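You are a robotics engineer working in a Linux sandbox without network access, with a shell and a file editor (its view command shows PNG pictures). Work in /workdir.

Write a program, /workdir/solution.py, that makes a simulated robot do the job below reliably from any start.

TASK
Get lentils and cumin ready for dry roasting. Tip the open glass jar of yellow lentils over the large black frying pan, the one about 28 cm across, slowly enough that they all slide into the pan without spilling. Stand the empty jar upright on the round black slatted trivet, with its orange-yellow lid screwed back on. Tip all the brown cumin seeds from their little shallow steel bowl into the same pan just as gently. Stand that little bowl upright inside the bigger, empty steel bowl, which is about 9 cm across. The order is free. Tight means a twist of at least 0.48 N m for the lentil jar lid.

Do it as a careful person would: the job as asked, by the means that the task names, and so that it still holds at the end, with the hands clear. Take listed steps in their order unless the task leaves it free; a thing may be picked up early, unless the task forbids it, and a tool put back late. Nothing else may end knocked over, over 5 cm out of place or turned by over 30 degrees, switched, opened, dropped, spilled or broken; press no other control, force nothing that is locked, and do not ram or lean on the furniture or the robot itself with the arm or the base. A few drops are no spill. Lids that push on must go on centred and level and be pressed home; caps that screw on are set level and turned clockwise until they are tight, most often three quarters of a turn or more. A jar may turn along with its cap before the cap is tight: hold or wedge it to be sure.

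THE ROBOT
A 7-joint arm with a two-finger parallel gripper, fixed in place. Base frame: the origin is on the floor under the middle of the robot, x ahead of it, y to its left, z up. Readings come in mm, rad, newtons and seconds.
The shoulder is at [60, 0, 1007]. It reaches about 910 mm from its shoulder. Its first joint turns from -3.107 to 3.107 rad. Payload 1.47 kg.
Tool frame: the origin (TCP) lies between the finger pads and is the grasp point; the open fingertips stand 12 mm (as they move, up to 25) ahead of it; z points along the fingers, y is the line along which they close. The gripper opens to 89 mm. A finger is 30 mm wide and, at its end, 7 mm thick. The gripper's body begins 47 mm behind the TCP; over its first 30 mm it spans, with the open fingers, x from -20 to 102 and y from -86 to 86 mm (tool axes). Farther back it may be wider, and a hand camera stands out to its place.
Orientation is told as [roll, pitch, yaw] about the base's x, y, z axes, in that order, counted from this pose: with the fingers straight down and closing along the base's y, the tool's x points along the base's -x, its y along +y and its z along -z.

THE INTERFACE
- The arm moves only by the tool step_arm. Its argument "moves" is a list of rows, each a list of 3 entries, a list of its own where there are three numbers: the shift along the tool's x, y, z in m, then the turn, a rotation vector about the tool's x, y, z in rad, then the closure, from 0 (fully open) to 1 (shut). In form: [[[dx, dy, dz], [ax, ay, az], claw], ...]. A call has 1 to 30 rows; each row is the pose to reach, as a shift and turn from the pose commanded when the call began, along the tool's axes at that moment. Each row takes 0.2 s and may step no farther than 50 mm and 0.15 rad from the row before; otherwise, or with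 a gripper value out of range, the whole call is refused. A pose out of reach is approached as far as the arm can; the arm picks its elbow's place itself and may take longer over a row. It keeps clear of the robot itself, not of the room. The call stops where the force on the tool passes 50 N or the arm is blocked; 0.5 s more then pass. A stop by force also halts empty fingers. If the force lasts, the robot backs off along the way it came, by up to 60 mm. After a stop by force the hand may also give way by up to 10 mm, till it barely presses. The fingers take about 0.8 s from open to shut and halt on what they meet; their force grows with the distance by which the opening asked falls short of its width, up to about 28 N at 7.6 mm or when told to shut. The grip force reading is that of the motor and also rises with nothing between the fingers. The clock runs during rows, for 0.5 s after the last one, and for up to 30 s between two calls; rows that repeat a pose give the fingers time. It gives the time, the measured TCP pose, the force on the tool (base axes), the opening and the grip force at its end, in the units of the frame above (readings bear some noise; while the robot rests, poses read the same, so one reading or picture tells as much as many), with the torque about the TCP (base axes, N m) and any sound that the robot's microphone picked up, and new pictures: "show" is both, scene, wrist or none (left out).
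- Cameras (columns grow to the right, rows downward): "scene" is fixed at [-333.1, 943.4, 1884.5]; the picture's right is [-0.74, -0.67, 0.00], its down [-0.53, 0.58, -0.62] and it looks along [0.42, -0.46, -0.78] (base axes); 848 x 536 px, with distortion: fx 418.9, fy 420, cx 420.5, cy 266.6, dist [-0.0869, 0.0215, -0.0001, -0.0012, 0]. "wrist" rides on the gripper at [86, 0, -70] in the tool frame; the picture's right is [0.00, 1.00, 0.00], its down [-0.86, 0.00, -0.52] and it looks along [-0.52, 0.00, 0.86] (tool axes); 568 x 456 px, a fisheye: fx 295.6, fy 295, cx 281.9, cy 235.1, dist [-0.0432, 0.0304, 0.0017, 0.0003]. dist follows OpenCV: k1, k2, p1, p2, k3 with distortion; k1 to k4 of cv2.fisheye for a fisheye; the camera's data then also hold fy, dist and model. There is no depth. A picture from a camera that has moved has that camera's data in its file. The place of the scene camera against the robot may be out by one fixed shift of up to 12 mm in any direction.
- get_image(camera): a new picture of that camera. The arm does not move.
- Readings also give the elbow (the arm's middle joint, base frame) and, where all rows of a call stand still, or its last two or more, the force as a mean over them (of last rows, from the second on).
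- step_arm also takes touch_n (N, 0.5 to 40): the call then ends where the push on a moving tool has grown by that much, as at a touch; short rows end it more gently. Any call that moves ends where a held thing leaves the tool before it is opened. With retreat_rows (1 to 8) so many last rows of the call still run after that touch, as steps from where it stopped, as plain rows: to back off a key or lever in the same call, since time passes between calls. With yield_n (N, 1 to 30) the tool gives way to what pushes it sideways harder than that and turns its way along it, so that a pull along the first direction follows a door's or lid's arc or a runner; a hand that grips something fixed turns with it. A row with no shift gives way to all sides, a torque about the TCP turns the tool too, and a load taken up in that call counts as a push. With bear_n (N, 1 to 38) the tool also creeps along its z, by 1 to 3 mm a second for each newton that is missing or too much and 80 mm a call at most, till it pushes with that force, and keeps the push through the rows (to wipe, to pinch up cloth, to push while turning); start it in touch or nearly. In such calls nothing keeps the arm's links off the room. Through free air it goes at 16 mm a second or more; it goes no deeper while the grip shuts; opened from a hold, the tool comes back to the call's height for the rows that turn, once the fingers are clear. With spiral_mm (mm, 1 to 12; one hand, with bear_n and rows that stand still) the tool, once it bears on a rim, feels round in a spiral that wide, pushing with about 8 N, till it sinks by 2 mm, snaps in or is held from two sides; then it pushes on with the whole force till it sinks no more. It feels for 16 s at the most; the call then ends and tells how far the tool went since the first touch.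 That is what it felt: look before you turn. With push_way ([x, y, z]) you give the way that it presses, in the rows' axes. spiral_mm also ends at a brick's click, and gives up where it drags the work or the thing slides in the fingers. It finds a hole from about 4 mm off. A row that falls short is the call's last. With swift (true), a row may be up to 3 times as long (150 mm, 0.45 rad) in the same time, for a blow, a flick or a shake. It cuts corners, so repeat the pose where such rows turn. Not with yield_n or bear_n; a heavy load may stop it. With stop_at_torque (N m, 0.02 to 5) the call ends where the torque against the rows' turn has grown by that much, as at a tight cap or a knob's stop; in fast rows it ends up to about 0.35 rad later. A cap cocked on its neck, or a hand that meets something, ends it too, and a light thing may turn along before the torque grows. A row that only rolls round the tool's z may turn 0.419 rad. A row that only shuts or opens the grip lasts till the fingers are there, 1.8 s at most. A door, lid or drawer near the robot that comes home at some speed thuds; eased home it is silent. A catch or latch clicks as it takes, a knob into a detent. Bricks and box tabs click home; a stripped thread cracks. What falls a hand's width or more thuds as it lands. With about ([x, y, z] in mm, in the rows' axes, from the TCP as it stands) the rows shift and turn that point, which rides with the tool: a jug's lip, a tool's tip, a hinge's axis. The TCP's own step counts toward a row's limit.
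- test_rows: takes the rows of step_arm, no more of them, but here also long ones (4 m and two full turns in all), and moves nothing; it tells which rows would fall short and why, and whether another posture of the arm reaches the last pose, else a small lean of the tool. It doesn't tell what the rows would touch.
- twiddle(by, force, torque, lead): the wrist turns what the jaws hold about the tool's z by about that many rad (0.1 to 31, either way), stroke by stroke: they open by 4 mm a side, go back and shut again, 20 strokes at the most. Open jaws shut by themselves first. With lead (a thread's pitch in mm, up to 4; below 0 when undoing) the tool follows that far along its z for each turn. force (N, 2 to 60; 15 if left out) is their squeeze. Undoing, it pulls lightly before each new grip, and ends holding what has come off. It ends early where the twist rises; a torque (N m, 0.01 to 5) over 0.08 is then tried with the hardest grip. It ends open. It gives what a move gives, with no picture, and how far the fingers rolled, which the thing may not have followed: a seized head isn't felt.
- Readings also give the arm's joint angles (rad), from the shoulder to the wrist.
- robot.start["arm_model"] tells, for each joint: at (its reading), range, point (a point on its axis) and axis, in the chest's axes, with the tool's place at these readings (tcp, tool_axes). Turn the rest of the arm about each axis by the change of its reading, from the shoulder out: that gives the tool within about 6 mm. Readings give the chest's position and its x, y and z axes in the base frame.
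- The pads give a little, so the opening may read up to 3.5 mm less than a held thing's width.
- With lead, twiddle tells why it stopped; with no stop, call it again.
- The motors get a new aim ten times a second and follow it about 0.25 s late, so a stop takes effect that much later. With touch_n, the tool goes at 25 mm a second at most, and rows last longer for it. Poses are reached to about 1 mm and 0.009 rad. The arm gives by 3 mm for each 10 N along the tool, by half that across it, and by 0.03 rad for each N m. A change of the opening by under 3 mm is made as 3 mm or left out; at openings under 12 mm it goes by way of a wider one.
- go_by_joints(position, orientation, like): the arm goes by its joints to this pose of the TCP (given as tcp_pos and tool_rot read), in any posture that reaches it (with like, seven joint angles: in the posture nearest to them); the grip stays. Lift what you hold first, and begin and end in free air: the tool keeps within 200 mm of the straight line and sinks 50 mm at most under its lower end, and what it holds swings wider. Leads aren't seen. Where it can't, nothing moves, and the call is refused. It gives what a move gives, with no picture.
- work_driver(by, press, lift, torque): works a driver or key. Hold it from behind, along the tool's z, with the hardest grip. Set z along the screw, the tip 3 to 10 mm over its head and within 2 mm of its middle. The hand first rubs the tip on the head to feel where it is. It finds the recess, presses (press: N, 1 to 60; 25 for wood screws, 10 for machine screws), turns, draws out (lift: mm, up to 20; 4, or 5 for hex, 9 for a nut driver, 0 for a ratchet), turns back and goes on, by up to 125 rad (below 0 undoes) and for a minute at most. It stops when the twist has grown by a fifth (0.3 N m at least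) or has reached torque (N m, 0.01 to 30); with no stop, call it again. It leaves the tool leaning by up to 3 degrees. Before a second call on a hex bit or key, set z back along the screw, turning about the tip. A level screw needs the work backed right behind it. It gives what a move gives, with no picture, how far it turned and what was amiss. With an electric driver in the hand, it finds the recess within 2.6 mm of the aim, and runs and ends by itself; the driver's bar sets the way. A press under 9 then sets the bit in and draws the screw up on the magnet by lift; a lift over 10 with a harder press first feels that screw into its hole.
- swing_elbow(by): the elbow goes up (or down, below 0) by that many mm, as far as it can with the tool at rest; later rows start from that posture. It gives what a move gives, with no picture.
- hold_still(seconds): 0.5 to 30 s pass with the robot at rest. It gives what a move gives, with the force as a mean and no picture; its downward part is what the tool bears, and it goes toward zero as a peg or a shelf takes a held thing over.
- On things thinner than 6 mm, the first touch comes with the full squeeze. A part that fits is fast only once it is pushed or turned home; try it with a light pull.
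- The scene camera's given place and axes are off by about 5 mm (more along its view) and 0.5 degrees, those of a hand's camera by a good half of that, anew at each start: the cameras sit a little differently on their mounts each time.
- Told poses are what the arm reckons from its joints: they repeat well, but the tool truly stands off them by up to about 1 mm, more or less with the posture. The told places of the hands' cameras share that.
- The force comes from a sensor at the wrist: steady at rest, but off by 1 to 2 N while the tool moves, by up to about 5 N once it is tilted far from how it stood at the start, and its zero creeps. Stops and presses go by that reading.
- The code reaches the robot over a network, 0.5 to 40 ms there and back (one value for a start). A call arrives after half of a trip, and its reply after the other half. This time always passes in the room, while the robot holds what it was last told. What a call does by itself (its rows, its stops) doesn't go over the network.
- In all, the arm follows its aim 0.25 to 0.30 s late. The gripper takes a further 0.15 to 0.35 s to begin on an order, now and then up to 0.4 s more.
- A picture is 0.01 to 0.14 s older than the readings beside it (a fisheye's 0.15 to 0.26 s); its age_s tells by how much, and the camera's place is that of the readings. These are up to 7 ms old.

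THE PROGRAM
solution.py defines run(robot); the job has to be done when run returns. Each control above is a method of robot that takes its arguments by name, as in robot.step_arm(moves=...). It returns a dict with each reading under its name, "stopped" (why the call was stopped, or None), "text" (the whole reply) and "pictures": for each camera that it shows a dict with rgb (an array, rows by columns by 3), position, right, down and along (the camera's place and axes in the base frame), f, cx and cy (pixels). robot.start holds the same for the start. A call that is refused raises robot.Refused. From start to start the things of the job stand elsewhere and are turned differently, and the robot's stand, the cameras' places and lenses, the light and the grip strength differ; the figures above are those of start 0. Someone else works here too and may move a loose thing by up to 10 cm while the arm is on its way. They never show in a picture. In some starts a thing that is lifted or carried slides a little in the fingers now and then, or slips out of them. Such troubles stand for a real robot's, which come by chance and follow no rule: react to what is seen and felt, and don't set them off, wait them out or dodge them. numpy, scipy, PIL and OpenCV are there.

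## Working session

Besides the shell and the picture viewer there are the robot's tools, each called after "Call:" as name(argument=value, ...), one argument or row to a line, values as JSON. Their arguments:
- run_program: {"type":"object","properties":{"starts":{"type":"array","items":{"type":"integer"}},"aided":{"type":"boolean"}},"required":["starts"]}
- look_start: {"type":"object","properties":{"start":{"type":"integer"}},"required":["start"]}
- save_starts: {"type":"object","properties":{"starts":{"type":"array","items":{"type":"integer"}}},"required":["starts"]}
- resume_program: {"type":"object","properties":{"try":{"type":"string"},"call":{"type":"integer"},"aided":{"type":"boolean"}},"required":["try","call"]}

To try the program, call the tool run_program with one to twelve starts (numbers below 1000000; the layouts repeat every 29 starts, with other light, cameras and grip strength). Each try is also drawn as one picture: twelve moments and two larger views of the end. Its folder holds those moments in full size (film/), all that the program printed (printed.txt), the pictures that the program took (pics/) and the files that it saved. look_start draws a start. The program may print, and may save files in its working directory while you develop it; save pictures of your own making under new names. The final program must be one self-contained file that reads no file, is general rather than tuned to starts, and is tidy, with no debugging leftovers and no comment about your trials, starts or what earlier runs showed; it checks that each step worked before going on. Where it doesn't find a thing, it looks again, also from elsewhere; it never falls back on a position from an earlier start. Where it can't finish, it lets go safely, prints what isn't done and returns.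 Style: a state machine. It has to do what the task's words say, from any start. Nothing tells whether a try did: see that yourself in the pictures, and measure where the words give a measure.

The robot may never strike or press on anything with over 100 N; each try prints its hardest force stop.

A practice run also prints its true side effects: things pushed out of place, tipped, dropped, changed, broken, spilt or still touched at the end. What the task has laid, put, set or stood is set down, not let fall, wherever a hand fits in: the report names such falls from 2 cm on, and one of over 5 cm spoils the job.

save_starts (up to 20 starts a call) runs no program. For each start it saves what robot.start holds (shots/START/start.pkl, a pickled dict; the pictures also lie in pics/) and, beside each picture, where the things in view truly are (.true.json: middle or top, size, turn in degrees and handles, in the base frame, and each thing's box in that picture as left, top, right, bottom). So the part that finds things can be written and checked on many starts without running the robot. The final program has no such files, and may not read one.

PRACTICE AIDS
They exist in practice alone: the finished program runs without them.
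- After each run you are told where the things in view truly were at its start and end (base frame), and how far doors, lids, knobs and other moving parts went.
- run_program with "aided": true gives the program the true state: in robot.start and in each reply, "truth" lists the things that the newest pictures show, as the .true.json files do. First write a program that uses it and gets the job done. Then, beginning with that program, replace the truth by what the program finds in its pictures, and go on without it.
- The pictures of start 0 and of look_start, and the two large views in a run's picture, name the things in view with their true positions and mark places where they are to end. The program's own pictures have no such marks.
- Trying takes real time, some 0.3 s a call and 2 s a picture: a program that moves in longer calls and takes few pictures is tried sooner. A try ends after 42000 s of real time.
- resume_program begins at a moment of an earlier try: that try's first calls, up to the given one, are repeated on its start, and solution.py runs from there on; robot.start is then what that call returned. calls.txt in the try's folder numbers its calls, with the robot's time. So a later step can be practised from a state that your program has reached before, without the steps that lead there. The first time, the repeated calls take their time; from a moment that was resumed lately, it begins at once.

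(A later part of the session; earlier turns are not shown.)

View /workdir/runs/036_start15/film.png

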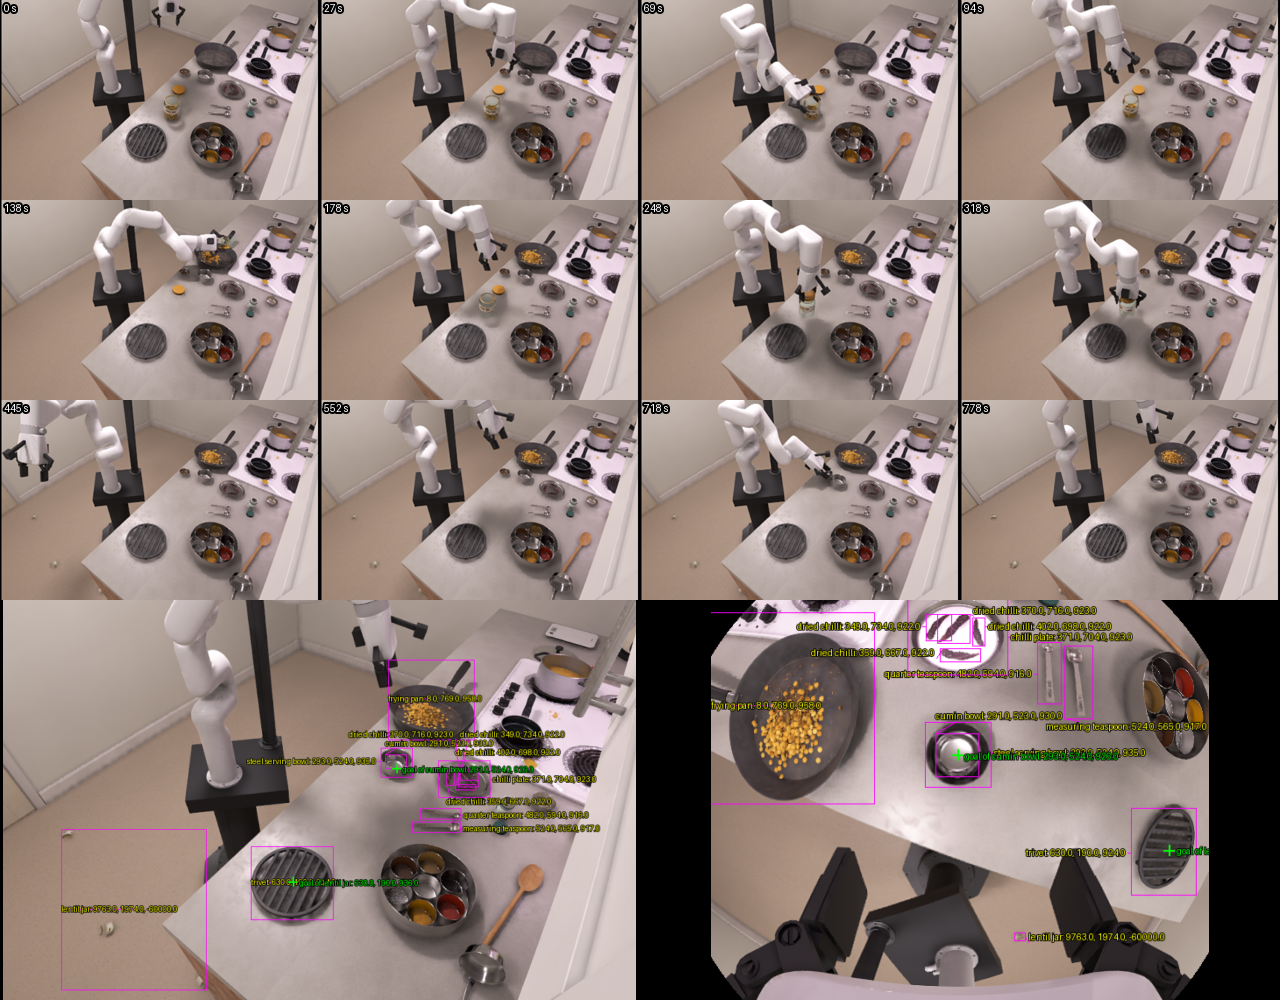

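```bash
cd /workdir && wc -l dev/main.py && sed -n 1,380p dev/main.py
```

```text
1002 dev/main.py
"""Tips the lentils and the cumin into the frying pan and puts the jar and the little bowl away.

Lengths are in mm and angles in rad. A "height" is counted from the counter top.
Every thing of the job is round, so the wrist camera finds it as a level circle of known size.
"""
from dataclasses import dataclass, replace

import cv2
import numpy as np
from scipy import ndimage
from scipy.optimize import least_squares, minimize
from scipy.spatial.transform import Rotation
from scipy.special import expit

rad = np.radians
UP = np.array([0., 0., 1.])
TOOL_ZERO = np.diag([-1., 1., -1.])     # the tool's axes at roll = pitch = yaw = 0
SHOULDER = np.array([60., 0.])
CAMERA = np.array([86., 0., -70.])      # in the tool's axes
OPEN = 89.
COUNTER = 915.
TRAVEL = 175.                           # at this height the fingers pass over everything
SIDE_REACH = 440.                       # nearer than this the arm cannot fold for a side grip
TIGHT = 0.48                            # N m
TWIST = 0.62                            # N m, the most that the lid is given
PRESS = 47.                             # N, just under the arm's force stop
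MAX_TRIES = 8
GOALS = {'lentils': 'the lentils in the pan',
         'lid': 'the lid screwed tight on the jar',
         'jar': 'the jar on the trivet',
         'cumin': 'the cumin in the pan',
         'bowl': 'the little bowl in the steel bowl'}


class Setback(Exception):
    """A step did not work out; its state is begun afresh."""


# ---------------------------------------------------------------- geometry

def turn(vector):
    return Rotation.from_rotvec(vector).as_matrix()


def turn_vector(matrix):
    return Rotation.from_matrix(matrix).as_rotvec()


def heading(azimuth):
    return np.array([np.cos(azimuth), np.sin(azimuth), 0.])


def bearing(point):
    return np.arctan2(point[1] - SHOULDER[1], point[0] - SHOULDER[0])


def apart(a, b):
    return np.linalg.norm(np.asarray(a)[..., :2] - np.asarray(b)[..., :2], axis=-1)


def reach(point):
    return apart(point, SHOULDER)


def within_reach(point):
    return 250 < reach(point) < 840 and rad(-60) < bearing(point) < rad(106)


def at(place, height):
    return np.array([place[0], place[1], COUNTER + height])


def polar(azimuth, distance, height=0.):
    return at(SHOULDER, height) + distance * heading(azimuth)


SPOKES = np.array([heading(a) for a in np.linspace(0, 2 * np.pi, 96, endpoint=False)])


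def rings(place, height, radii):
    """Points on level circles, as [radius, spoke, xyz]; the height may differ by spoke."""
    return at(place, 0) + np.reshape(height, (-1, 1)) * UP + np.reshape(radii, (-1, 1, 1)) * SPOKES


@dataclass(frozen=True)
class Pose:
    """A tool pose. With no lean the fingers point down; they lean out towards the azimuth."""
    point: np.ndarray
    azimuth: float
    lean: float = 0.
    roll: float = 0.

    @property
    def axes(self):
        return (turn([0, 0, self.azimuth]) @ turn([0, -self.lean, 0])
                @ np.diag([1., -1., -1.]) @ turn([0, 0, self.roll]))

    @property
    def height(self):
        return self.point[2] - COUNTER

    def shifted(self, by):
        return replace(self, point=self.point + by)

    def raised_to(self, height):
        return replace(self, point=at(self.point, height))


def facing(place, height, lean=0., roll=0., short=0.):
    """The pose at a place, or that much short of it, with the hand in line with the shoulder."""
    azimuth = bearing(place)
    return Pose(at(place, height) - short * heading(azimuth), azimuth, lean, roll)


def camera_over(place, height, lean=rad(20), short=0.):
    pose = facing(place, height, lean, short=short)
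    return pose.shifted(-pose.axes @ CAMERA)


def between(a, b, step, angle, arc):
    """Rows from one pose to another, in a line or in an arc round the shoulder."""
    swing = abs(b.azimuth - a.azimuth) + abs(b.lean - a.lean) + abs(b.roll - a.roll)
    length = np.linalg.norm(b.point - a.point) * (1.3 if arc else 1)
    poses = []
    for t in np.linspace(0, 1, int(np.ceil(max(length / step, swing / angle, 1))) + 1)[1:]:
        def mix(of):
            return of(a) + t * (of(b) - of(a))
        point = mix(lambda p: p.point)
        if arc:
            point = polar(mix(lambda p: bearing(p.point)), mix(lambda p: reach(p.point)), point[2] - COUNTER)
        poses.append(Pose(point, mix(lambda p: p.azimuth), mix(lambda p: p.lean), mix(lambda p: p.roll)))
    return poses


def fingertip(gap):
    """How far the fingertips stand ahead of the TCP."""
    return 25 - 13 * (gap / OPEN) ** 3


def hand_outline(gap):
    """Points on the outside of fingers, gripper and wrist, in the tool's axes."""
    half = gap / 2
    slices = np.array([(fingertip(gap), -15, 15, half + 7), (-25, -15, 15, half + 28),
                       (-47, -20, 20, half + 42), (-77, -20, 102, half + 42),
                       (-90, -38, 102, 50), (-170, -45, 45, 50)])
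    points = [(x, y * width, z)
              for a, b in zip(slices, slices[1:]) for z, low, high, width in np.linspace(a, b, 5)
              for x in (low, high) for y in np.linspace(-1, 1, 9)]
    return np.array(points + [(-120, y, z) for y in (-45, 0, 45) for z in (-200, -245, -290)])


# ---------------------------------------------------------------- the things

ANY = (-9, 9)
WARM_INSIDE, DARK_INSIDE = (0, -1), (1, 0)


@dataclass(frozen=True)
class Band:
    """A ring of a thing, with its range of log brightness and log warmth against its surround."""
    height: float
    radii: tuple
    bright: tuple = ANY
    warm: tuple = ANY


@dataclass(frozen=True)
class Kind:
    """The size of a thing, and how it looks in one of its conditions."""
    name: str
    radius: float
    height: float
    rim: float                  # radius of the circle that is looked for
    rim_height: float
    edge: tuple                 # how brightness and warmth change outward across that circle
    bands: tuple
    alone: bool = True          # it has bare counter round it
    base: float = 0.            # height of what it stands on


NEUTRAL = (-0.25, 0.2)
PAN = Kind('frying pan', 140, 50, 138.5, 50, DARK_INSIDE,
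           (Band(50, (115, 132), (-9, -0.15), NEUTRAL),), alone=False)
TRIVET = Kind('trivet', 90, 18, 89.3, 18, DARK_INSIDE, (Band(18, (60, 87), (-9, -0.15), NEUTRAL),))
LID = Kind('lid', 34.5, 15, 34, 15, WARM_INSIDE, (Band(15, (5, 31), (-0.6, 9), (0.3, 9)),))
JAR = Kind('jar', 39, 123, 34.5, 106, WARM_INSIDE, (Band(106, (32, 33.5), warm=(0.12, 9)),))
CAPPED_JAR = Kind('jar', 39, 127, 34, 127, WARM_INSIDE, (Band(127, (5, 31), warm=(0.3, 9)),), alone=False)
CUMIN = Kind('little bowl', 31, 22, 29.5, 22, (1, -0.5), (Band(15, (3, 22), (-9, -0.4), (0.2, 0.7)),))
LITTLE_BOWL = Kind('little bowl', 31, 22, 30, 22, DARK_INSIDE,
                   (Band(22, (25, 28.5), (-9, -0.3), NEUTRAL), Band(22, (31.5, 34), (-0.2, 9))))
STEEL_BOWL = Kind('steel bowl', 44, 40, 43, 40, DARK_INSIDE,
                  (Band(40, (3, 40), warm=NEUTRAL), Band(4, (36.5, 39), bright=(-9, -0.2))))
JAR_ON_TRIVET = replace(CAPPED_JAR, base=TRIVET.height)
NESTED_BOWL = replace(LITTLE_BOWL, bands=(), alone=False, base=4)


def outline(kind, place, margin=2.):
    levels = ((0, kind.radius), (0.8 * kind.height, kind.radius), (kind.height, kind.rim))
    return np.vstack([rings(place, kind.base + height, radius + margin)[0] for height, radius in levels])


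# ---------------------------------------------------------------- seeing

class View:
    """A wrist picture as log brightness, log warmth (red over blue) and marks of edges."""

    def __init__(self, picture, tcp, tool, gap, mount):
        self.picture = picture
        self.origin = picture['position'] + tool @ mount
        self.axes = np.column_stack([picture['right'], picture['down'], picture['along']])
        log = np.log(cv2.GaussianBlur(picture['rgb'].astype(np.float32), (0, 0), 0.9) + 12)
        colour = np.dstack([log.mean(2), log[..., 0] - log[..., 2]])
        slope = np.sqrt(sum((g ** 2).sum(2) for g in self.slopes(colour)))
        self.layers = np.dstack([colour, slope > max(0.04, 3 * np.median(slope))])
        self.clear = np.zeros(slope.shape, np.uint8)
        cv2.circle(self.clear, (int(picture['cx']), int(picture['cy'])), int(picture['f']), 1, -1)
        self.clear[int(picture['cy'] + 0.58 * picture['f']):] = 0
        half, tip = gap / 2, fingertip(gap) + 2
        finger = ((half - 2, tip), (half + 9, tip), (half - 2, -30), (half + 20, -20))
        link = ((half, -18), (half + 36, -28), (half + 36, -50), (half / 2, -50))
        for side in (-1, 1):
            for part in (finger, link):
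                self.hide(tcp + np.array([(x, side * y, z) for x in (-15, 17) for y, z in part]) @ tool.T)

    @staticmethod
    def slopes(image):
        return [cv2.Sobel(image, cv2.CV_32F, *way, scale=1 / 8) for way in ((1, 0), (0, 1))]

    def pixels(self, points):
        p = self.picture
        local = (points - self.origin) @ self.axes
        side = np.hypot(local[..., 0], local[..., 1]) + 1e-9
        angle = np.arctan2(side, local[..., 2])
        scale = angle * np.polyval([*p['dist'][::-1], 1], np.minimum(angle, 1.3) ** 2) / side
        return (local[..., :2] * scale[..., None] * [p['f'], p['fy']] + [p['cx'], p['cy']]).astype(np.float32)

    def hide(self, points):
        cv2.fillConvexPoly(self.clear, cv2.convexHull(self.pixels(points).astype(np.int32)), 0)

    def sample(self, points):
        """The layers at a 2-D array of points, and which of the points are in view."""
        pixels = self.pixels(points)
        return (cv2.remap(self.layers, pixels, None, cv2.INTER_LINEAR, borderMode=cv2.BORDER_REPLICATE),
                cv2.remap(self.clear, pixels, None, cv2.INTER_NEAREST) > 0)

    def pixel_size(self, place, height):
        return np.linalg.norm(at(place, height) - self.origin) / self.picture['f']

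    def near_side(self, kind, place):
        """The spokes on which the camera sees the thing's outer wall."""
        return SPOKES @ (self.origin - at(place, 0)) > kind.radius

    def circles(self, kind, place, within):
        """Centres of circles like the rim, each with the share of its visible part that is edge."""
        height = kind.base + kind.rim_height
        step = max(self.pixel_size(place, height), kind.rim / 40)
        ticks = np.arange(-within - kind.rim, within + kind.rim, step)
        grid = at(place, height) + np.dstack([*np.meshgrid(ticks, ticks), np.zeros((len(ticks),) * 2)])
        plan, seen = self.sample(grid)
        gx, gy = self.slopes(plan[..., :2])
        weight = seen / ((gx ** 2 + gy ** 2).sum(2) + 0.02 ** 2)
        size = int(kind.rim / step) + 4
        v, u = np.mgrid[-size:size + 1, -size:size + 1]
        ring = np.exp(-0.5 * (np.hypot(u, v) - kind.rim / step) ** 2)
        ring, twice = ring / ring.sum(), 2 * np.arctan2(v, u)

        def gather(image, kernel):
            return cv2.filter2D(image.astype(np.float32), -1, kernel, borderType=cv2.BORDER_CONSTANT)
        share = (gather((gx ** 2 - gy ** 2).sum(2) * weight, ring * np.cos(twice))
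                 + gather(2 * (gx * gy).sum(2) * weight, ring * np.sin(twice)))
        share /= np.maximum(gather(seen, ring), 0.7 if kind.alone else 0.35)
        peaks = (share == ndimage.maximum_filter(share, 7)) & (share > 0.25) & (apart(grid, place) < within)
        return [(share[peaks][k], grid[peaks][k][:2]) for k in np.argsort(-share[peaks])[:12]]

    def surround(self, kind, place):
        height = kind.base + np.where(self.near_side(kind, place), 0, kind.height)
        values, seen = self.sample(rings(place, height, kind.radius + np.arange(8, 26, 2)))
        return values[seen]

    def likeness(self, kind, place):
        """From 0 to 1: how well the colours at a place suit the kind."""
        around = self.surround(kind, place)
        if len(around) < 100:
            return 0.
        score = np.clip(2 - 4 * around[:, 2].mean(), 0.2, 1) if kind.alone else 1.
        for band in kind.bands:
            values, seen = self.sample(rings(place, kind.base + band.height, np.linspace(*band.radii, 6)))
            if not seen.any():
                return 0.
            contrast = np.median(values[seen], 0) - np.median(around, 0)
            for value, (low, high) in zip(contrast, (band.bright, band.warm)):
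                score *= np.clip(1 + min(value - low, high - value) / 0.1, 0.3, 1)
        return score

    def fit(self, kind, place):
        """Centre and radius of the rim, from its edge along the spokes."""
        height, radius = kind.base + kind.rim_height, kind.rim
        for width in np.array([4., 3., 2.]) * max(1, self.pixel_size(place, height)):
            radii = radius + np.linspace(-width, width, 31)
            outer, seen = self.sample(rings(place, height, radii + 0.7))
            step = (outer - self.sample(rings(place, height, radii - 0.7))[0])[..., :2] @ kind.edge
            use = seen.all(0) & (step.max(0) > 0.02) & ~self.near_side(kind, place)
            if use.sum() < 20:
                break
            spokes, found = SPOKES[use, :2], radii[step.argmax(0)][use]
            *shift, radius = least_squares(
                lambda v: np.append(spokes @ v[:2] + v[2] - found, 2 * (v[2] - kind.rim)),
                [0, 0, radius], loss='soft_l1', f_scale=0.4).x
            place = place + shift
        return place, radius

    def sightings(self, kind, place, within):
        """(score, place) of all that might be the thing, best first."""
        found = [(share * self.likeness(kind, centre), centre)
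                 for share, centre in self.circles(kind, place, within)]
        return sorted(found, key=lambda sighting: -sighting[0])

    def locate(self, kind, place, within, sure=0.45, possible=lambda place: True):
        found = [centre for score, centre in self.sightings(kind, place, within) if score > sure and possible(centre)]
        return self.fit(kind, found[0])[0] if found else None

    def held_lid(self, tcp, tool):
        """From its outline: the lid's middle along the tool's x and z, and its tilt times its radius."""
        def misfit(guess, width):
            middle, axes = tcp + tool @ [guess[0], 0, guess[1]], tool @ turn([0, guess[2] / LID.rim, 0])
            near = SPOKES @ axes.T @ (self.origin - middle) > LID.rim
            radii = LID.rim + width * np.linspace(-1, 1, 6)
            points = radii[:, None, None] * SPOKES + np.outer(near - 0.5, UP) * LID.height
            bright, warm, _ = np.moveaxis(self.sample(middle + points @ axes.T)[0], -1, 0)
            orange = warm if width > 2 else np.exp(bright) * np.sinh(warm / 2) / 15     # linear for the fine fit
            return -np.tanh((orange[:3] - orange[3:]).mean(0)).mean()

        best = np.array([0, LID_AHEAD, 0])
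        for width in (8, 3, 1.2):
            simplex = best + np.eye(4, 3) * width / 2
            best = minimize(misfit, best, width, 'Nelder-Mead', options=dict(initial_simplex=simplex, xatol=0.05)).x
        return best

    def covered(self, kind, place, radius, warmth):
        """The area (mm2) of a vessel's floor that has the warm colour of food."""
        radii = np.arange(0.5, radius)
        values, seen = self.sample(rings(place, 5, radii))
        warm = seen & (values[..., 1] - np.median(self.surround(kind, place)[:, 1]) > warmth)
        return warm.mean(1) @ (2 * np.pi * radii)


# ---------------------------------------------------------------- moving

class Arm:
    def __init__(self, robot):
        self.robot, self.reply = robot, robot.start
        self.claw = 0.
        self.pose = None        # the pose last aimed at

    @property
    def point(self):
        return np.array(self.reply['tcp_pos'], float)

    @property
    def axes(self):
        return Rotation.from_euler('xyz', self.reply['tool_rot']).as_matrix() @ TOOL_ZERO

    @property
    def height(self):
        return self.point[2] - COUNTER

    @property
    def gap(self):
        return self.reply['finger_gap']

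    @property
    def twisted(self):
        """Whether the elbow has wandered to the side."""
        return abs(self.reply['joint angles'][2]) > 1.

    @property
    def force(self):
        return np.array(self.reply.get('mean force', self.reply['contact_force']))

    @property
```

```bash
cd /workdir && sed -n 380,720p dev/main.py
```

```text
    @property
    def torque(self):
        return np.array(self.reply['torque'])

    def row(self, shift, rotation):
        """A row of step_arm from a shift and a turn in the base's axes."""
        return [(self.axes.T @ shift / 1000).tolist(), (self.axes.T @ rotation).tolist(), self.claw]

    def unfold(self, pose):
        """Goes to a pose by the joints, with the elbow up and the wrist untwisted."""
        like = [pose.azimuth, 0, 0, 1.6 + 0.7 * pose.lean, 0, 1.5 - 1.7 * pose.lean, pose.roll]
        angles = Rotation.from_matrix(pose.axes @ TOOL_ZERO.T).as_euler('xyz')
        try:
            self.reply = self.robot.go_by_joints(position=pose.point.tolist(), orientation=angles.tolist(),
                                                 like=[float(q) for q in like])
        except self.robot.Refused:
            return False
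        self.pose = pose
        return True

    def follow(self, poses, **options):
        """Runs through the poses; False where the arm stopped or fell short."""
        def miss(pose):
            return np.linalg.norm(pose.point - self.point) + 150 * np.linalg.norm(turn_vector(pose.axes @ self.axes.T))

        for first in range(0, len(poses), 30):
            part = poses[first:first + 30]
            moves = [self.row(pose.point - self.point, turn_vector(pose.axes @ self.axes.T)) for pose in part]
            self.reply = self.robot.step_arm(moves=moves, **options)
            self.pose = part[-1]
            if self.reply['stopped'] or miss(self.pose) > 12:
                self.pose = replace(min(part, key=miss), point=self.point)
                return False
        return True

    def go(self, pose, step=30., angle=0.1, arc=False, rest=0, **options):
        if not self.follow(between(self.pose, pose, step, angle, arc) + [pose] * rest, **options):
            raise Setback(f"the arm did not get there: {self.reply['stopped'] or 'out of reach'}")

    def rise(self, height, step=20.):
        for _ in range(3):
            if self.height < height - 5:
                self.follow(between(self.pose, self.pose.raised_to(height), step, 0.1, False))

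    def travel(self, pose, height=TRAVEL, step=35.):
        """Up, across at that height at least, and down; it ends at rest."""
        self.rise(height)
        if pose.height < height - 2:
            self.go(pose.raised_to(height), step, arc=True)
            self.go(pose, 20., rest=2)
        else:
            self.go(pose, step, arc=True, rest=2)

    def nudge(self, shift=np.zeros(3), rotation=np.zeros(3), rows=1, rest=0, **options):
        """Moves on from the commanded pose, which under load is not the measured one."""
        moves = [self.row(shift * min(k / rows, 1), rotation * min(k / rows, 1)) for k in range(1, rows + rest + 1)]
        self.reply = self.robot.step_arm(moves=moves, **options)
        rolled = turn_vector(self.pose.axes.T @ self.axes)[2]
        self.pose = replace(self.pose, point=self.point, roll=self.pose.roll + rolled)

    def touch_down(self, lowest, force=3.):
        """Sinks till the tool or what it holds bears on something; False if it never does."""
        self.nudge(rest=2)
        free = self.force[2]
        for _ in range(4):
            before = self.height
            self.nudge(UP * (lowest - before), rows=int(np.clip((before - lowest) / 2, 1, 30)), touch_n=force)
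            if not self.reply['stopped']:
                return self.force[2] - free > force / 2
            self.nudge(-UP, rest=2)
            if self.force[2] - free > force / 4 or self.height > before - 0.3:
                return True
        return False

    def set_gap(self, gap):
        self.claw = float(np.clip(1 - gap / OPEN, 0, 1))
        self.nudge()


# ---------------------------------------------------------------- grips

@dataclass(frozen=True)
class Grip:
    """How a thing is taken: the TCP's place against it, the openings and the way in."""
    height: float
    opening: float              # gap on the way in and out
    width: tuple                # gaps that show the thing is held
    lean: float = 0.
    short: float = 0.           # towards the shoulder from the thing's axis
    hover: float = 60.          # the way in begins that much higher
    back: float = 0.            # and that much nearer to the shoulder
    holding: float = 0.         # gap that is asked for to hold the thing

    def pose(self, place, base=0., roll=0.):
        return facing(place, base + self.height, self.lean, roll, self.short)

    def above(self, pose):
        return pose.shifted(self.hover * UP - self.back * heading(pose.azimuth))


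JAR_SIDE = Grip(76, OPEN, (72, 81), rad(72), short=3, hover=85, back=27)
JAR_TOP = Grip(97, OPEN, (72, 81), rad(20), short=3, hover=75, back=10)
LID_TOP = Grip(20.5, 82, (63, 72), hover=70)
BOWL_SIDE = Grip(31, 74, (55, 64), rad(50), short=9)
BOWL_TOP = Grip(27, 74, (55, 64))
BOWL_INSIDE = Grip(35, 13, (36, 44), holding=40)    # fingers spread in it leave room for the steel bowl
LID_AHEAD = LID_TOP.height - LID.height / 2         # from the TCP to the held lid's middle
LID_ON_NECK = 135.5             # heights of the TCP: holding the lid where its thread begins,
LID_ON_RIM = 144.               # holding it on the jar's rim,
PALM_ON_LID = 80.               # and with the palm on the screwed-down lid


@dataclass(frozen=True)
class Tipping:
    """How a vessel is rolled over the pan, and where the TCP stands from the pan's middle."""
    safe: float                 # up to this roll nothing runs out
    last: float
    short: float
    aside: float


JAR_TIPPING = Tipping(rad(-55), rad(-163), -15, 30)
BOWL_TIPPING = Tipping(rad(-30), rad(-150), 5, 5)


@dataclass
class Load:
    kind: Kind
    grip: Grip
    taken_from: np.ndarray
    taken_at: Pose
    shape: np.ndarray           # its outline in the tool's axes


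# ---------------------------------------------------------------- the job

class Job:
    def __init__(self, robot):
        self.robot, self.arm = robot, Arm(robot)
        self.mount = np.zeros(3)    # the wrist camera's error, in the tool's axes
        self.places = {}            # name: (kind, place) as last seen
        self.view = None
        self.load = None
        self.grid = self.clutter = None
        self.tipped = []            # names of the vessels, once for each tipping
        self.done = set()           # keys of GOALS

    # ------------------------------------------------------------ looking

    def place(self, kind):
        return self.places[kind.name][1]

    def note(self, kind, place):
        self.places[kind.name] = (kind, np.array(place[:2]))

    def others(self, kind):
        return [known for name, known in self.places.items() if name != kind.name]

    def look(self, at_load=False):
        arm = self.arm
        picture = self.robot.get_image(camera='wrist')['pictures']['wrist']
        self.view = View(picture, arm.point, arm.axes, arm.gap, self.mount)
        if self.load and not at_load:
            self.view.hide(arm.point + self.load.shape @ arm.axes.T)
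        return self.view

    def look_down_on(self, kind, place):
        height = kind.base + (350 if kind is PAN else 270)
        self.travel(camera_over(place, height, short=30 if self.load else 0))
        return self.look()

    def vacant(self, kind, place):
        """Whether the thing could stand there, for all that is known of the others."""
        return all(apart(place, other) > its.radius + kind.radius - 15
                   for its, other in self.others(kind) if its.base == kind.base)

    def inspect(self, kind, guess):
        """Looks straight down on a place, and follows the thing if it stands off it."""
        for _ in range(3):
            if guess is None or not within_reach(guess):
                break
            place = self.look_down_on(kind, guess).locate(kind, guess, 135, possible=lambda p: self.vacant(kind, p))
            if place is not None and apart(place, guess) < 15:
                self.note(kind, place)
                return place
            guess = place
        return None

    def still_at(self, kind, place, tolerance, held=False):
        """Looks from where the hand is whether a thing stands where it is expected."""
        seen = self.look(held).locate(replace(kind, alone=False), place, tolerance + 5, sure=0.3)
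        return seen is not None and apart(seen, place) < tolerance

    def sweep(self, again=False):
        views = []
        azimuths = rad([95, 65, 35, 5, -25] if again else [95, 55, 15, -25])
        for azimuth in sorted(azimuths, reverse=self.arm.pose.azimuth > azimuths.mean()):
            self.travel(camera_over(polar(azimuth, 440 if again else 510), 340 if again else 420, rad(31)))
            views.append(self.look())
        return views

    def search(self, kind, views):
        """Inspects the likeliest places that the views show."""
        found = [sighting for view in views for sighting in view.sightings(kind, view.origin, 380)]
        tried = []
        for _, guess in sorted(found, key=lambda sighting: -sighting[0]):
            if (len(tried) < 3 and within_reach(guess) and self.vacant(kind, guess)
                    and all(apart(guess, place) > 70 for place in tried)):
                tried.append(guess)
                if (place := self.inspect(kind, guess)) is not None:
                    return place
        return None

    def find(self, kind):
        """Where a thing is now. With an empty hand the whole counter is searched if need be."""
        place = self.inspect(kind, self.place(kind)) if kind.name in self.places else None
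        for again in (False, True):
            if place is None and not self.load:
                place = self.search(kind, self.sweep(again))
        if place is None:
            raise Setback(f'the {kind.name} is not to be seen')
        return place

    def calibrate(self):
        """Measures the camera's error on the lid: between opposite views it cancels."""
        self.mount = np.zeros(3)
        seen = self.find(LID)
        radius = self.view.fit(LID, seen)[1]
        tool, distance = self.arm.axes, self.view.origin[2] - COUNTER - LID.height
        places = []
        for roll in rad([-90, 90]):
            self.travel(facing(seen, TRAVEL, roll=roll))
            places.append(self.look().locate(LID, seen, 20))
        if any(place is None for place in places) or apart(np.mean(places, 0), seen) > 8:
            raise Setback('the lid was moved')
        self.mount = tool.T @ np.append(np.mean(places, 0) - seen, distance * (LID.rim / radius - 1))

    def map_clutter(self, views):
        """Marks where the counter shows edges that belong to no thing of the job."""
        ticks = np.arange(-700., 700., 5.)
        self.grid = at(SHOULDER, 0) + np.dstack([*np.meshgrid(ticks, ticks), np.zeros((len(ticks),) * 2)])
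        edges, looks = 0, 0.1
        for view in views:
            for kind, place in self.places.values():
                view.hide(outline(kind, place, 10))
            values, seen = view.sample(self.grid)
            edges, looks = edges + values[..., 2] * seen, looks + seen
        self.clutter = edges / looks

    # ------------------------------------------------------------ finding room

    def clearance(self, kind, grip, pose):
        points = pose.point + hand_outline(grip.opening) @ pose.axes.T
        return min(np.maximum(apart(points, place) - its.radius, points[:, 2] - COUNTER - its.base - its.height).min()
                   for its, place in self.others(kind))

    def best_roll(self, kind, grip, place):
        return max(rad([0, 30, -30, 60, -60, 90, -90]),
                   key=lambda roll: min(self.clearance(kind, grip, grip.pose(place, roll=roll)), 20))

    def within_grip(self, kind, grip, place, margin):
        return reach(place) > SIDE_REACH and self.clearance(kind, grip, grip.pose(place)) > margin

    def free_spot(self, kind, grip):
        """The nearest bare spot, in the row of pan and trivet, where the hand can work on a thing."""
        grid, pan = self.grid[..., :2], self.place(PAN)
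        row = self.place(TRIVET) - pan
        behind = np.array([-row[1], row[0]]) / np.linalg.norm(row)
        depth = (grid - pan) @ behind * np.sign((pan - SHOULDER) @ behind)
        along = (grid - pan) @ row / (row @ row)
        good = ((reach(grid) > SIDE_REACH + 20) & (reach(grid) < 580)
                & (depth > -60) & (depth < 110) & (along > 0) & (along < 1))
        for its, place in self.others(kind):
            good &= apart(grid, place) > kind.radius + its.radius + (45 if its is LID and kind is JAR else 25)
        cost = apart(grid, self.place(kind)) + 4000 * ndimage.uniform_filter(self.clutter, int(kind.radius / 2) + 2)
        for spot in grid[good][np.argsort(cost[good])]:
            if self.within_grip(kind, grip, spot, 12):
                return spot
        raise Setback(f'there is no free spot for the {kind.name}')

    # ------------------------------------------------------------ handling

    def travel(self, pose, height=TRAVEL):
        arm = self.arm
        if not self.load and (arm.twisted or max(pose.lean, arm.pose.lean) > rad(40)):
            arm.rise(TRAVEL + 50)
            arm.unfold(pose.raised_to(max(pose.height, TRAVEL + 50)))
        arm.rise(height)
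        self.check_load()
        arm.travel(pose, height, 25. if self.load else 40.)
        self.check_load()

    def holds(self):
        return self.load is not None and self.arm.gap > self.load.grip.width[0] - 2

    def check_load(self):
        if self.load and not self.holds():
            raise Setback(f'the {self.load.kind.name} slipped out of the fingers')

    def take(self, kind, grip, roll=0.):
        arm, place = self.arm, self.place(kind)
        pose = grip.pose(place, kind.base, roll)
        self.travel(grip.above(pose))
        if not self.still_at(kind, place, 5):
            raise Setback(f'the {kind.name} was moved')
        arm.set_gap(grip.opening)
        arm.go(pose, 5., rest=1, touch_n=5)
        arm.set_gap(grip.holding)
        arm.nudge(rest=2)
        if not grip.width[0] < arm.gap < grip.width[1]:
            raise Setback(f'the fingers missed the {kind.name}')
        self.load = Load(kind, grip, place, pose, (outline(kind, place) - arm.point) @ arm.axes)

    def lift(self, by):
        self.arm.go(self.arm.pose.shifted(by * UP), 8., rest=1)
        self.check_load()

    def let_go(self):
        grip, self.load = self.load.grip, None
        self.arm.set_gap(grip.opening)
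        self.arm.go(grip.above(self.arm.pose), 8.)
        self.arm.set_gap(OPEN)

    def lower(self, pose):
        """From above the pose, lowers the load till it stands."""
        arm = self.arm
        arm.go(pose.raised_to(min(arm.pose.height, pose.height + 20)), 15.)
        touched = arm.touch_down(pose.height - 8)
        self.check_load()
        if not touched:
            raise Setback(f'the {self.load.kind.name} found nothing to stand on')

    def stand_at(self, spot, height):
        kind, grip = self.load.kind, self.load.grip
        pose = grip.pose(spot, roll=self.load.taken_at.roll)
        self.travel(pose.raised_to(height), height)
        self.note(kind, spot)
        self.lower(pose)
        self.let_go()

    def stand_on(self, support, kind, tolerance):
```

```bash
cd /workdir && sed -n 720,1200p dev/main.py; cat dev/hook.py dev/mk.sh dev/tr.sh dev/ed.py
```

```text
    def stand_on(self, support, kind, tolerance):
        """Stands the load on another thing, which is looked at again before the fingers let go."""
        grip = self.load.grip
        for _ in range(3):
            place = self.find(support)
            pose = grip.pose(place, kind.base)
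            self.travel(pose.raised_to(grip.height + support.height + 20))
            if self.still_at(support, place, tolerance):
                self.lower(pose)
                if abs(self.arm.height - pose.height) < 10 and self.still_at(support, place, tolerance):
                    self.note(kind, place)
                    return self.let_go()
        raise Setback(f'the {support.name} is not under the {kind.name}')

    def stands_on(self, support, kind, tolerance):
        """Looks whether a thing that was stood on another is there."""
        noted, place = self.places[kind.name]
        return noted is kind and self.inspect(kind, place) is not None and self.still_at(support, self.place(kind), tolerance)

    def shift(self, kind, top_grip, side_grip):
        """Moves a thing, low over the counter, to where it can be worked on."""
        place, spot = self.place(kind), self.free_spot(kind, side_grip)
        self.take(kind, top_grip, 0. if top_grip.lean else self.best_roll(kind, top_grip, place))
        way = np.linspace(place, spot, 20)
        lift = 12 + max([0] + [its.height for its, other in self.others(kind)
                               if apart(way, other).min() < its.radius + kind.radius + 25])
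        self.lift(lift)
        self.stand_at(spot, top_grip.height + lift)

    def pour(self, tipping):
        """Tips the load over the pan, once the pan is seen to be under it."""
        arm, lean = self.arm, self.load.grip.lean

        def over_pan(height, lean, roll, short):
            pose = facing(self.place(PAN), height, lean, roll, short)
            return pose.shifted(tipping.aside * heading(pose.azimuth - np.pi / 2))

        self.travel(over_pan(165, lean, 0, 70), self.load.grip.height + 80)
        for _ in range(3):
            arm.go(over_pan(165, min(lean, rad(60)), tipping.safe, 70), 15., 0.06, rest=2)
            expected, seen = self.place(PAN), self.look().locate(PAN, self.place(PAN), 130)
            if seen is None:
                break
            if apart(seen, expected) < 15:
                self.check_load()
                arm.go(over_pan(150, rad(80), tipping.safe, tipping.short), 10., 0.06)
                arm.go(over_pan(140, rad(82), tipping.safe - rad(35), tipping.short), 5., rad(2))
                arm.go(over_pan(140, rad(84), tipping.last, tipping.short), 5., rad(1.5), rest=8)
                arm.go(over_pan(165, lean, 0, tipping.short), 5., 0.12)
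                return self.check_load()
            self.note(PAN, seen)
        raise Setback('the pan is not under the hand')

    def empty(self, kind, emptied, side_grip, tipping):
        self.take(kind, side_grip)
        self.lift(30)
        self.pour(tipping)
        self.tipped.append(kind.name)
        self.load.kind = emptied
        self.note(emptied, self.place(kind))
        self.stand_at(self.free_spot(kind, side_grip), side_grip.height + 80)

    def seat_lid(self):
        """Lowers the held lid onto the neck and returns where that is.

        Where the lid lands on the rim instead, the torque shows on which side the neck lies.
        """
        arm = self.arm
        as_taken = self.look().held_lid(arm.point, arm.axes)
        self.lift(30)
        jar, ticks = self.find(JAR), np.arange(-10, 10.1, 0.25)
        spots = jar + np.dstack(np.meshgrid(ticks, ticks)).reshape(-1, 2)
        belief = (1 + apart(spots, jar) ** 2 / 6) ** -3
        for _ in range(14):
            aim = belief @ spots / belief.sum()
            self.travel(facing(aim, TRAVEL))
            slide = self.look().held_lid(arm.point, arm.axes) - as_taken
            slide *= np.abs(slide) > [1.8, 0, 1.6]      # less than that is noise
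            middle = np.array([slide[0], 0, LID_AHEAD + slide[1]])
            pose = facing(aim, LID_ON_NECK - LID_AHEAD, lean=-slide[2] / LID.rim)
            pose = pose.shifted(-pose.axes @ middle)
            arm.go(pose.shifted((LID_ON_RIM - LID_ON_NECK + 6) * UP), 10., rest=2)
            free_torque = arm.torque
            if not arm.touch_down(pose.height - 5, 4.):
                raise Setback('the lid did not meet the jar')
            self.check_load()
            landed = (arm.point + arm.axes @ middle)[:2]
            if arm.height < pose.height + 3.5:
                return landed
            arm.nudge(-2 * UP, rest=2)
            towards = np.cross(UP, arm.torque - free_torque)[:2]
            beyond = (spots - landed) @ towards / (np.linalg.norm(towards) + 1e-6) - 1
            belief *= 0.003 + expit(beyond / (0.2 + 0.1 * apart(spots, landed)))
        raise Setback('the lid does not go onto the neck')

    def screw_lid(self, neck):
        """Takes the seated lid anew and turns it clockwise, as long as it stays down."""
        arm = self.arm
        arm.set_gap(LID_TOP.opening)
        arm.go(facing(neck, LID_ON_NECK, roll=rad(-150)), angle=0.13, rest=2)
        arm.set_gap(0)
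        for _ in range(5):
            if self.holds() and arm.height < LID_ON_NECK + 1.5:
                arm.nudge(rotation=-rad(60) * UP, rows=12, bear_n=12)
        arm.nudge(4 * UP, rows=2)

    def bear_down(self, free_torque):
        """Brings the push of the palm to PRESS, straight down and even."""
        arm = self.arm
        for _ in range(14):
            force, torque = arm.force - PRESS * UP, arm.torque - free_torque
            if np.all(np.abs(force) < [2, 2, 0.9]) and np.abs(torque[:2]).max() < 0.15:
                break
            arm.nudge(np.clip(force * [0.25, 0.25, 0.6], -9, 5), torque * [0.02, 0.02, 0], rest=1)

    def press_and_twist(self, jar):
        """Twists the lid with the palm, pressing so that the counter holds the jar. Returns the twist."""
        arm, twist = self.arm, 0.
        self.travel(facing(jar, TRAVEL, roll=rad(-120)))
        if not self.still_at(CAPPED_JAR, jar, 4):
            raise Setback('the jar was moved')
        arm.go(arm.pose.raised_to(PALM_ON_LID + 12), 5., rest=3, touch_n=4)
        free_torque = arm.torque
        if not arm.touch_down(PALM_ON_LID - 5, 4.) or arm.height > PALM_ON_LID + 5:
            raise Setback('the lid does not sit on the jar')
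        for _ in range(10):
            self.bear_down(free_torque)
            before = arm.torque[2] - free_torque[2]
            arm.nudge(rotation=-rad(18) * UP, rows=24, stop_at_torque=max(TWIST - before, 0.05))
            twist = max(twist, TWIST if 'torque' in (arm.reply['stopped'] or '') else arm.torque[2] - free_torque[2])
            if twist > TIGHT + 0.08:
                break
        home = arm.height < PALM_ON_LID + 2
        arm.nudge(45 * UP, rows=6)
        if not home:
            raise Setback('the lid is not all the way down')
        return twist

    def put_back(self):
        arm, pose = self.arm, self.load.taken_at
        height = arm.pose.height if apart(arm.point, pose.point) < 20 else max(TRAVEL, arm.pose.height)
        self.travel(replace(arm.pose, lean=pose.lean, roll=pose.roll).raised_to(height), height)
        self.travel(pose.raised_to(height), height)
        self.note(self.load.kind, self.load.taken_from)
        self.lower(pose)

    def recover(self):
        """Leaves the hand empty and clear; a load is set down, if possible where it was taken."""
        arm = self.arm
        if self.load:
            try:
                self.check_load()
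                self.put_back()
            except Setback:
                if arm.gap > 20:
                    arm.touch_down(self.load.grip.height - 8)
        arm.set_gap(self.load.grip.opening if self.load else arm.gap + 10)
        self.load = None
        arm.rise(TRAVEL, 10.)
        arm.set_gap(OPEN)

    # ------------------------------------------------------------ states: each returns the next one

    def survey(self):
        azimuth = float(np.clip(bearing(self.arm.point), rad(-25), rad(95)))
        if not any(self.arm.unfold(facing(polar(azimuth + by, 420), 310)) for by in (0, -0.4, 0.4, -0.8)):
            raise Setback('the arm cannot turn to the counter')
        views = self.sweep()
        for kind in (LID, JAR, TRIVET, CUMIN, PAN, STEEL_BOWL):
            if self.search(kind, views[:4]) is None:
                self.find(kind)
            if kind is LID:
                self.calibrate()
            views.append(self.view)
        self.map_clutter(views)
        return self.empty_jar

    def empty_jar(self):
        jar = self.find(JAR)
        if self.view.covered(JAR, jar, 33, 0.35) < 20 and JAR.name in self.tipped:
            self.done.add('lentils')
            return self.cap_jar
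        if self.tipped.count(JAR.name) >= 3:
            return self.cap_jar
        if self.within_grip(JAR, JAR_SIDE, jar, 6):
            self.empty(JAR, JAR, JAR_SIDE, JAR_TIPPING)
        else:
            self.shift(JAR, JAR_TOP, JAR_SIDE)
        return self.empty_jar

    def cap_jar(self):
        if reach(self.find(JAR)) > 600:
            self.shift(JAR, JAR_TOP, JAR_SIDE)
        lid = self.find(LID)
        self.take(LID, LID_TOP, self.best_roll(LID, LID_TOP, lid))
        neck = self.seat_lid()
        del self.places[LID.name]
        self.note(CAPPED_JAR, neck)
        try:
            self.screw_lid(neck)
            self.let_go()
        except Setback:
            self.load = None
            self.recover()
        return self.tighten_lid

    def tighten_lid(self):
        twist = self.press_and_twist(self.find(CAPPED_JAR))
        if twist < TIGHT + 0.03:
            raise Setback(f'the lid took only {twist:.2f} N m')
        print(f'The lid took {twist:.2f} N m.')
        self.done.add('lid')
        return self.stand_jar

    def stand_jar(self):
        if self.stands_on(TRIVET, JAR_ON_TRIVET, 45):
            self.done.add('jar')
            return self.empty_bowl
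        self.find(TRIVET)
        self.find(CAPPED_JAR)
        self.take(CAPPED_JAR, JAR_TOP)
        self.lift(30)
        self.stand_on(TRIVET, JAR_ON_TRIVET, 15)
        return self.stand_jar

    def empty_bowl(self):
        kind = self.places[CUMIN.name][0]
        if kind is NESTED_BOWL:
            return self.nest_bowl
        bowl = self.find(kind)
        if kind is LITTLE_BOWL and self.view.covered(kind, bowl, 22, 0.25) < 15:
            self.done.add('cumin')
            return self.nest_bowl
        if self.tipped.count(kind.name) >= 3:
            return self.nest_bowl
        if self.within_grip(kind, BOWL_SIDE, bowl, 5):
            self.empty(kind, LITTLE_BOWL, BOWL_SIDE, BOWL_TIPPING)
        else:
            self.shift(kind, BOWL_TOP, BOWL_SIDE)
        return self.empty_bowl

    def nest_bowl(self):
        if self.stands_on(STEEL_BOWL, NESTED_BOWL, 12):
            self.done.add('bowl')
            return self.review
        self.find(STEEL_BOWL)
        bowl = self.find(LITTLE_BOWL)
        self.take(LITTLE_BOWL, BOWL_INSIDE)
        self.lift(30)
        if not self.still_at(replace(NESTED_BOWL, base=30), bowl, 9, held=True):
            raise Setback('the little bowl does not hang on the fingers')
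        self.stand_on(STEEL_BOWL, NESTED_BOWL, 6)
        return self.nest_bowl

    def review(self):
        if 'jar' in self.done and not self.stands_on(TRIVET, JAR_ON_TRIVET, 45):
            self.done -= {'jar', 'bowl'}
            return self.stand_jar
        return None

    # ------------------------------------------------------------ the state machine

    def run(self):
        instead = {self.empty_jar: self.empty_bowl, self.cap_jar: self.empty_bowl,
                   self.tighten_lid: self.stand_jar, self.stand_jar: self.empty_bowl}
        state, tries = self.survey, {}
        while state:
            tries[state] = tries.get(state, 0) + 1
            if tries[state] > MAX_TRIES:
                state = instead.get(state)
                continue
            try:
                state = state()
            except (Setback, self.robot.Refused) as setback:
                print(f'{state.__name__}: {setback}')
                self.recover()
        self.arm.rise(300)
        left = [words for goal, words in GOALS.items() if goal not in self.done]
        print(f"Not done: {'; '.join(left)}." if left else 'The job is done.')


def run(robot):
    Job(robot).run()

# ---- development hook
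import json as _json, pickle as _pickle, sys as _sys, time as _time
_STD={'time_s','tcp_pos','tool_rot','contact_force','mean force','torque','finger_gap','grip_force','joint angles','elbow','chest position','chest axes','truth',"joints allow a turn about the tool's z of"}
_N={'lentil jar':'jar','lentil jar lid':'lid','cumin bowl':'cumin','steel serving bowl':'steel','trivet':'trivet','frying pan':'pan'}
class _Spy:
    def __init__(s,robot):
        s.r=robot; s.start=robot.start; s.Refused=robot.Refused; s.T={}; s.f=open('trace.txt','w'); s.n=0; s.looks=[]; s.job=None; s.f.write('0 look start %s\n'%s.upd(robot.start))
    def upd(s,r):
        ch=[]
        for x in r.get('truth',[]) or []:
            n=_N.get(x['name'])
            if not n: continue
            o=s.T.get(n)
            if o is None or np.abs(np.array(o['centre'])-x['centre']).max()>1 or abs(o['tilt']-x['tilt'])>1 or abs((o['yaw']-x['yaw']+180)%360-180)>1:
                ch.append('%s %s y%d t%d'%(n,[int(v) for v in x['centre']],x['yaw'],x['tilt'])); s.T[n]=x
        return '; '.join(ch)
    def __getattr__(s,name):
        def call(**kw):
            r=getattr(s.r,name)(**kw); s.n+=1
            fr=_sys._getframe(1); st=[]
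            while fr and fr.f_code.co_name!='run': st.append(fr.f_code.co_name); fr=fr.f_back
            st=[x for x in st if x[0]!='<' and x!='follow'][::-1]
            ex=[l[:160] for l in r['text'].split('\n') if l.split(':')[0] not in _STD and l.strip() and not l.startswith('stopped in row') and name!='get_image']
            ch=s.upd(r)
            if name=='get_image':
                p=dict(r['pictures']['wrist']); p['png']=cv2.imencode('.png',p.pop('rgb'))[1]; j=s.job
                s.looks.append(dict(n=s.n,tag='/'.join(st),pic=p,tcp=j.arm.point,axes=j.arm.axes,gap=j.arm.gap,mount=j.mount.copy(),truth=dict(s.T),load=None if not j.load else j.load.shape,places={k:v[1] for k,v in j.places.items()}))
                s.f.write('%d look %s %s\n'%(s.n,'/'.join(st),ch))
            else:
                s.f.write('%d %.0fs %s %s F%s T%s g%.1f q%s %s %s | %s\n'%(s.n,r['time_s'],'/'.join(st),[round(v,1) for v in r['tcp_pos']],[round(v,1) for v in r.get('mean force',r['contact_force'])],r['torque'][2],r['finger_gap'],[round(v,1) for v in r['joint angles']],'STOP:'+r['stopped'][:70] if r['stopped'] else '',ex or '',ch))
            s.f.flush()
            return r
        return call
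def run(robot):
    spy=_Spy(robot); job=Job(spy); spy.job=job
    try: job.run()
    finally: _pickle.dump(spy.looks,open('looks.pkl','wb'))
#!/bin/sh
cd /workdir; cat dev/main.py dev/hook.py > solution.py; python -c "import solution" && echo ok
#!/bin/sh
# tr.sh run from to
sed -n "${2:-1},${3:-9999}p" /workdir/runs/$1/trace.txt | sed -E 's/travel\/travel/tr/; s/inspect\/look_down_on/i/; s/STOP:stopped in row [0-9]+: the force on the tool changed by as much as was ask\S*/TOUCH/; s/\/nudge//; s/, /,/g' | cut -c1-${W:-220}
P='/workdir/dev/main.py'
s=open(P).read()
def rep(a,b,n=1):
    global s
    assert s.count(a)==n,(s.count(a),a)
    s=s.replace(a,b)
def cut(a,b,new):
    global s
    i=s.index(a); j=s.index(b,i) if b else len(s)
    s=s[:i]+new+s[j:]
def save(): open(P,'w').write(s)
```

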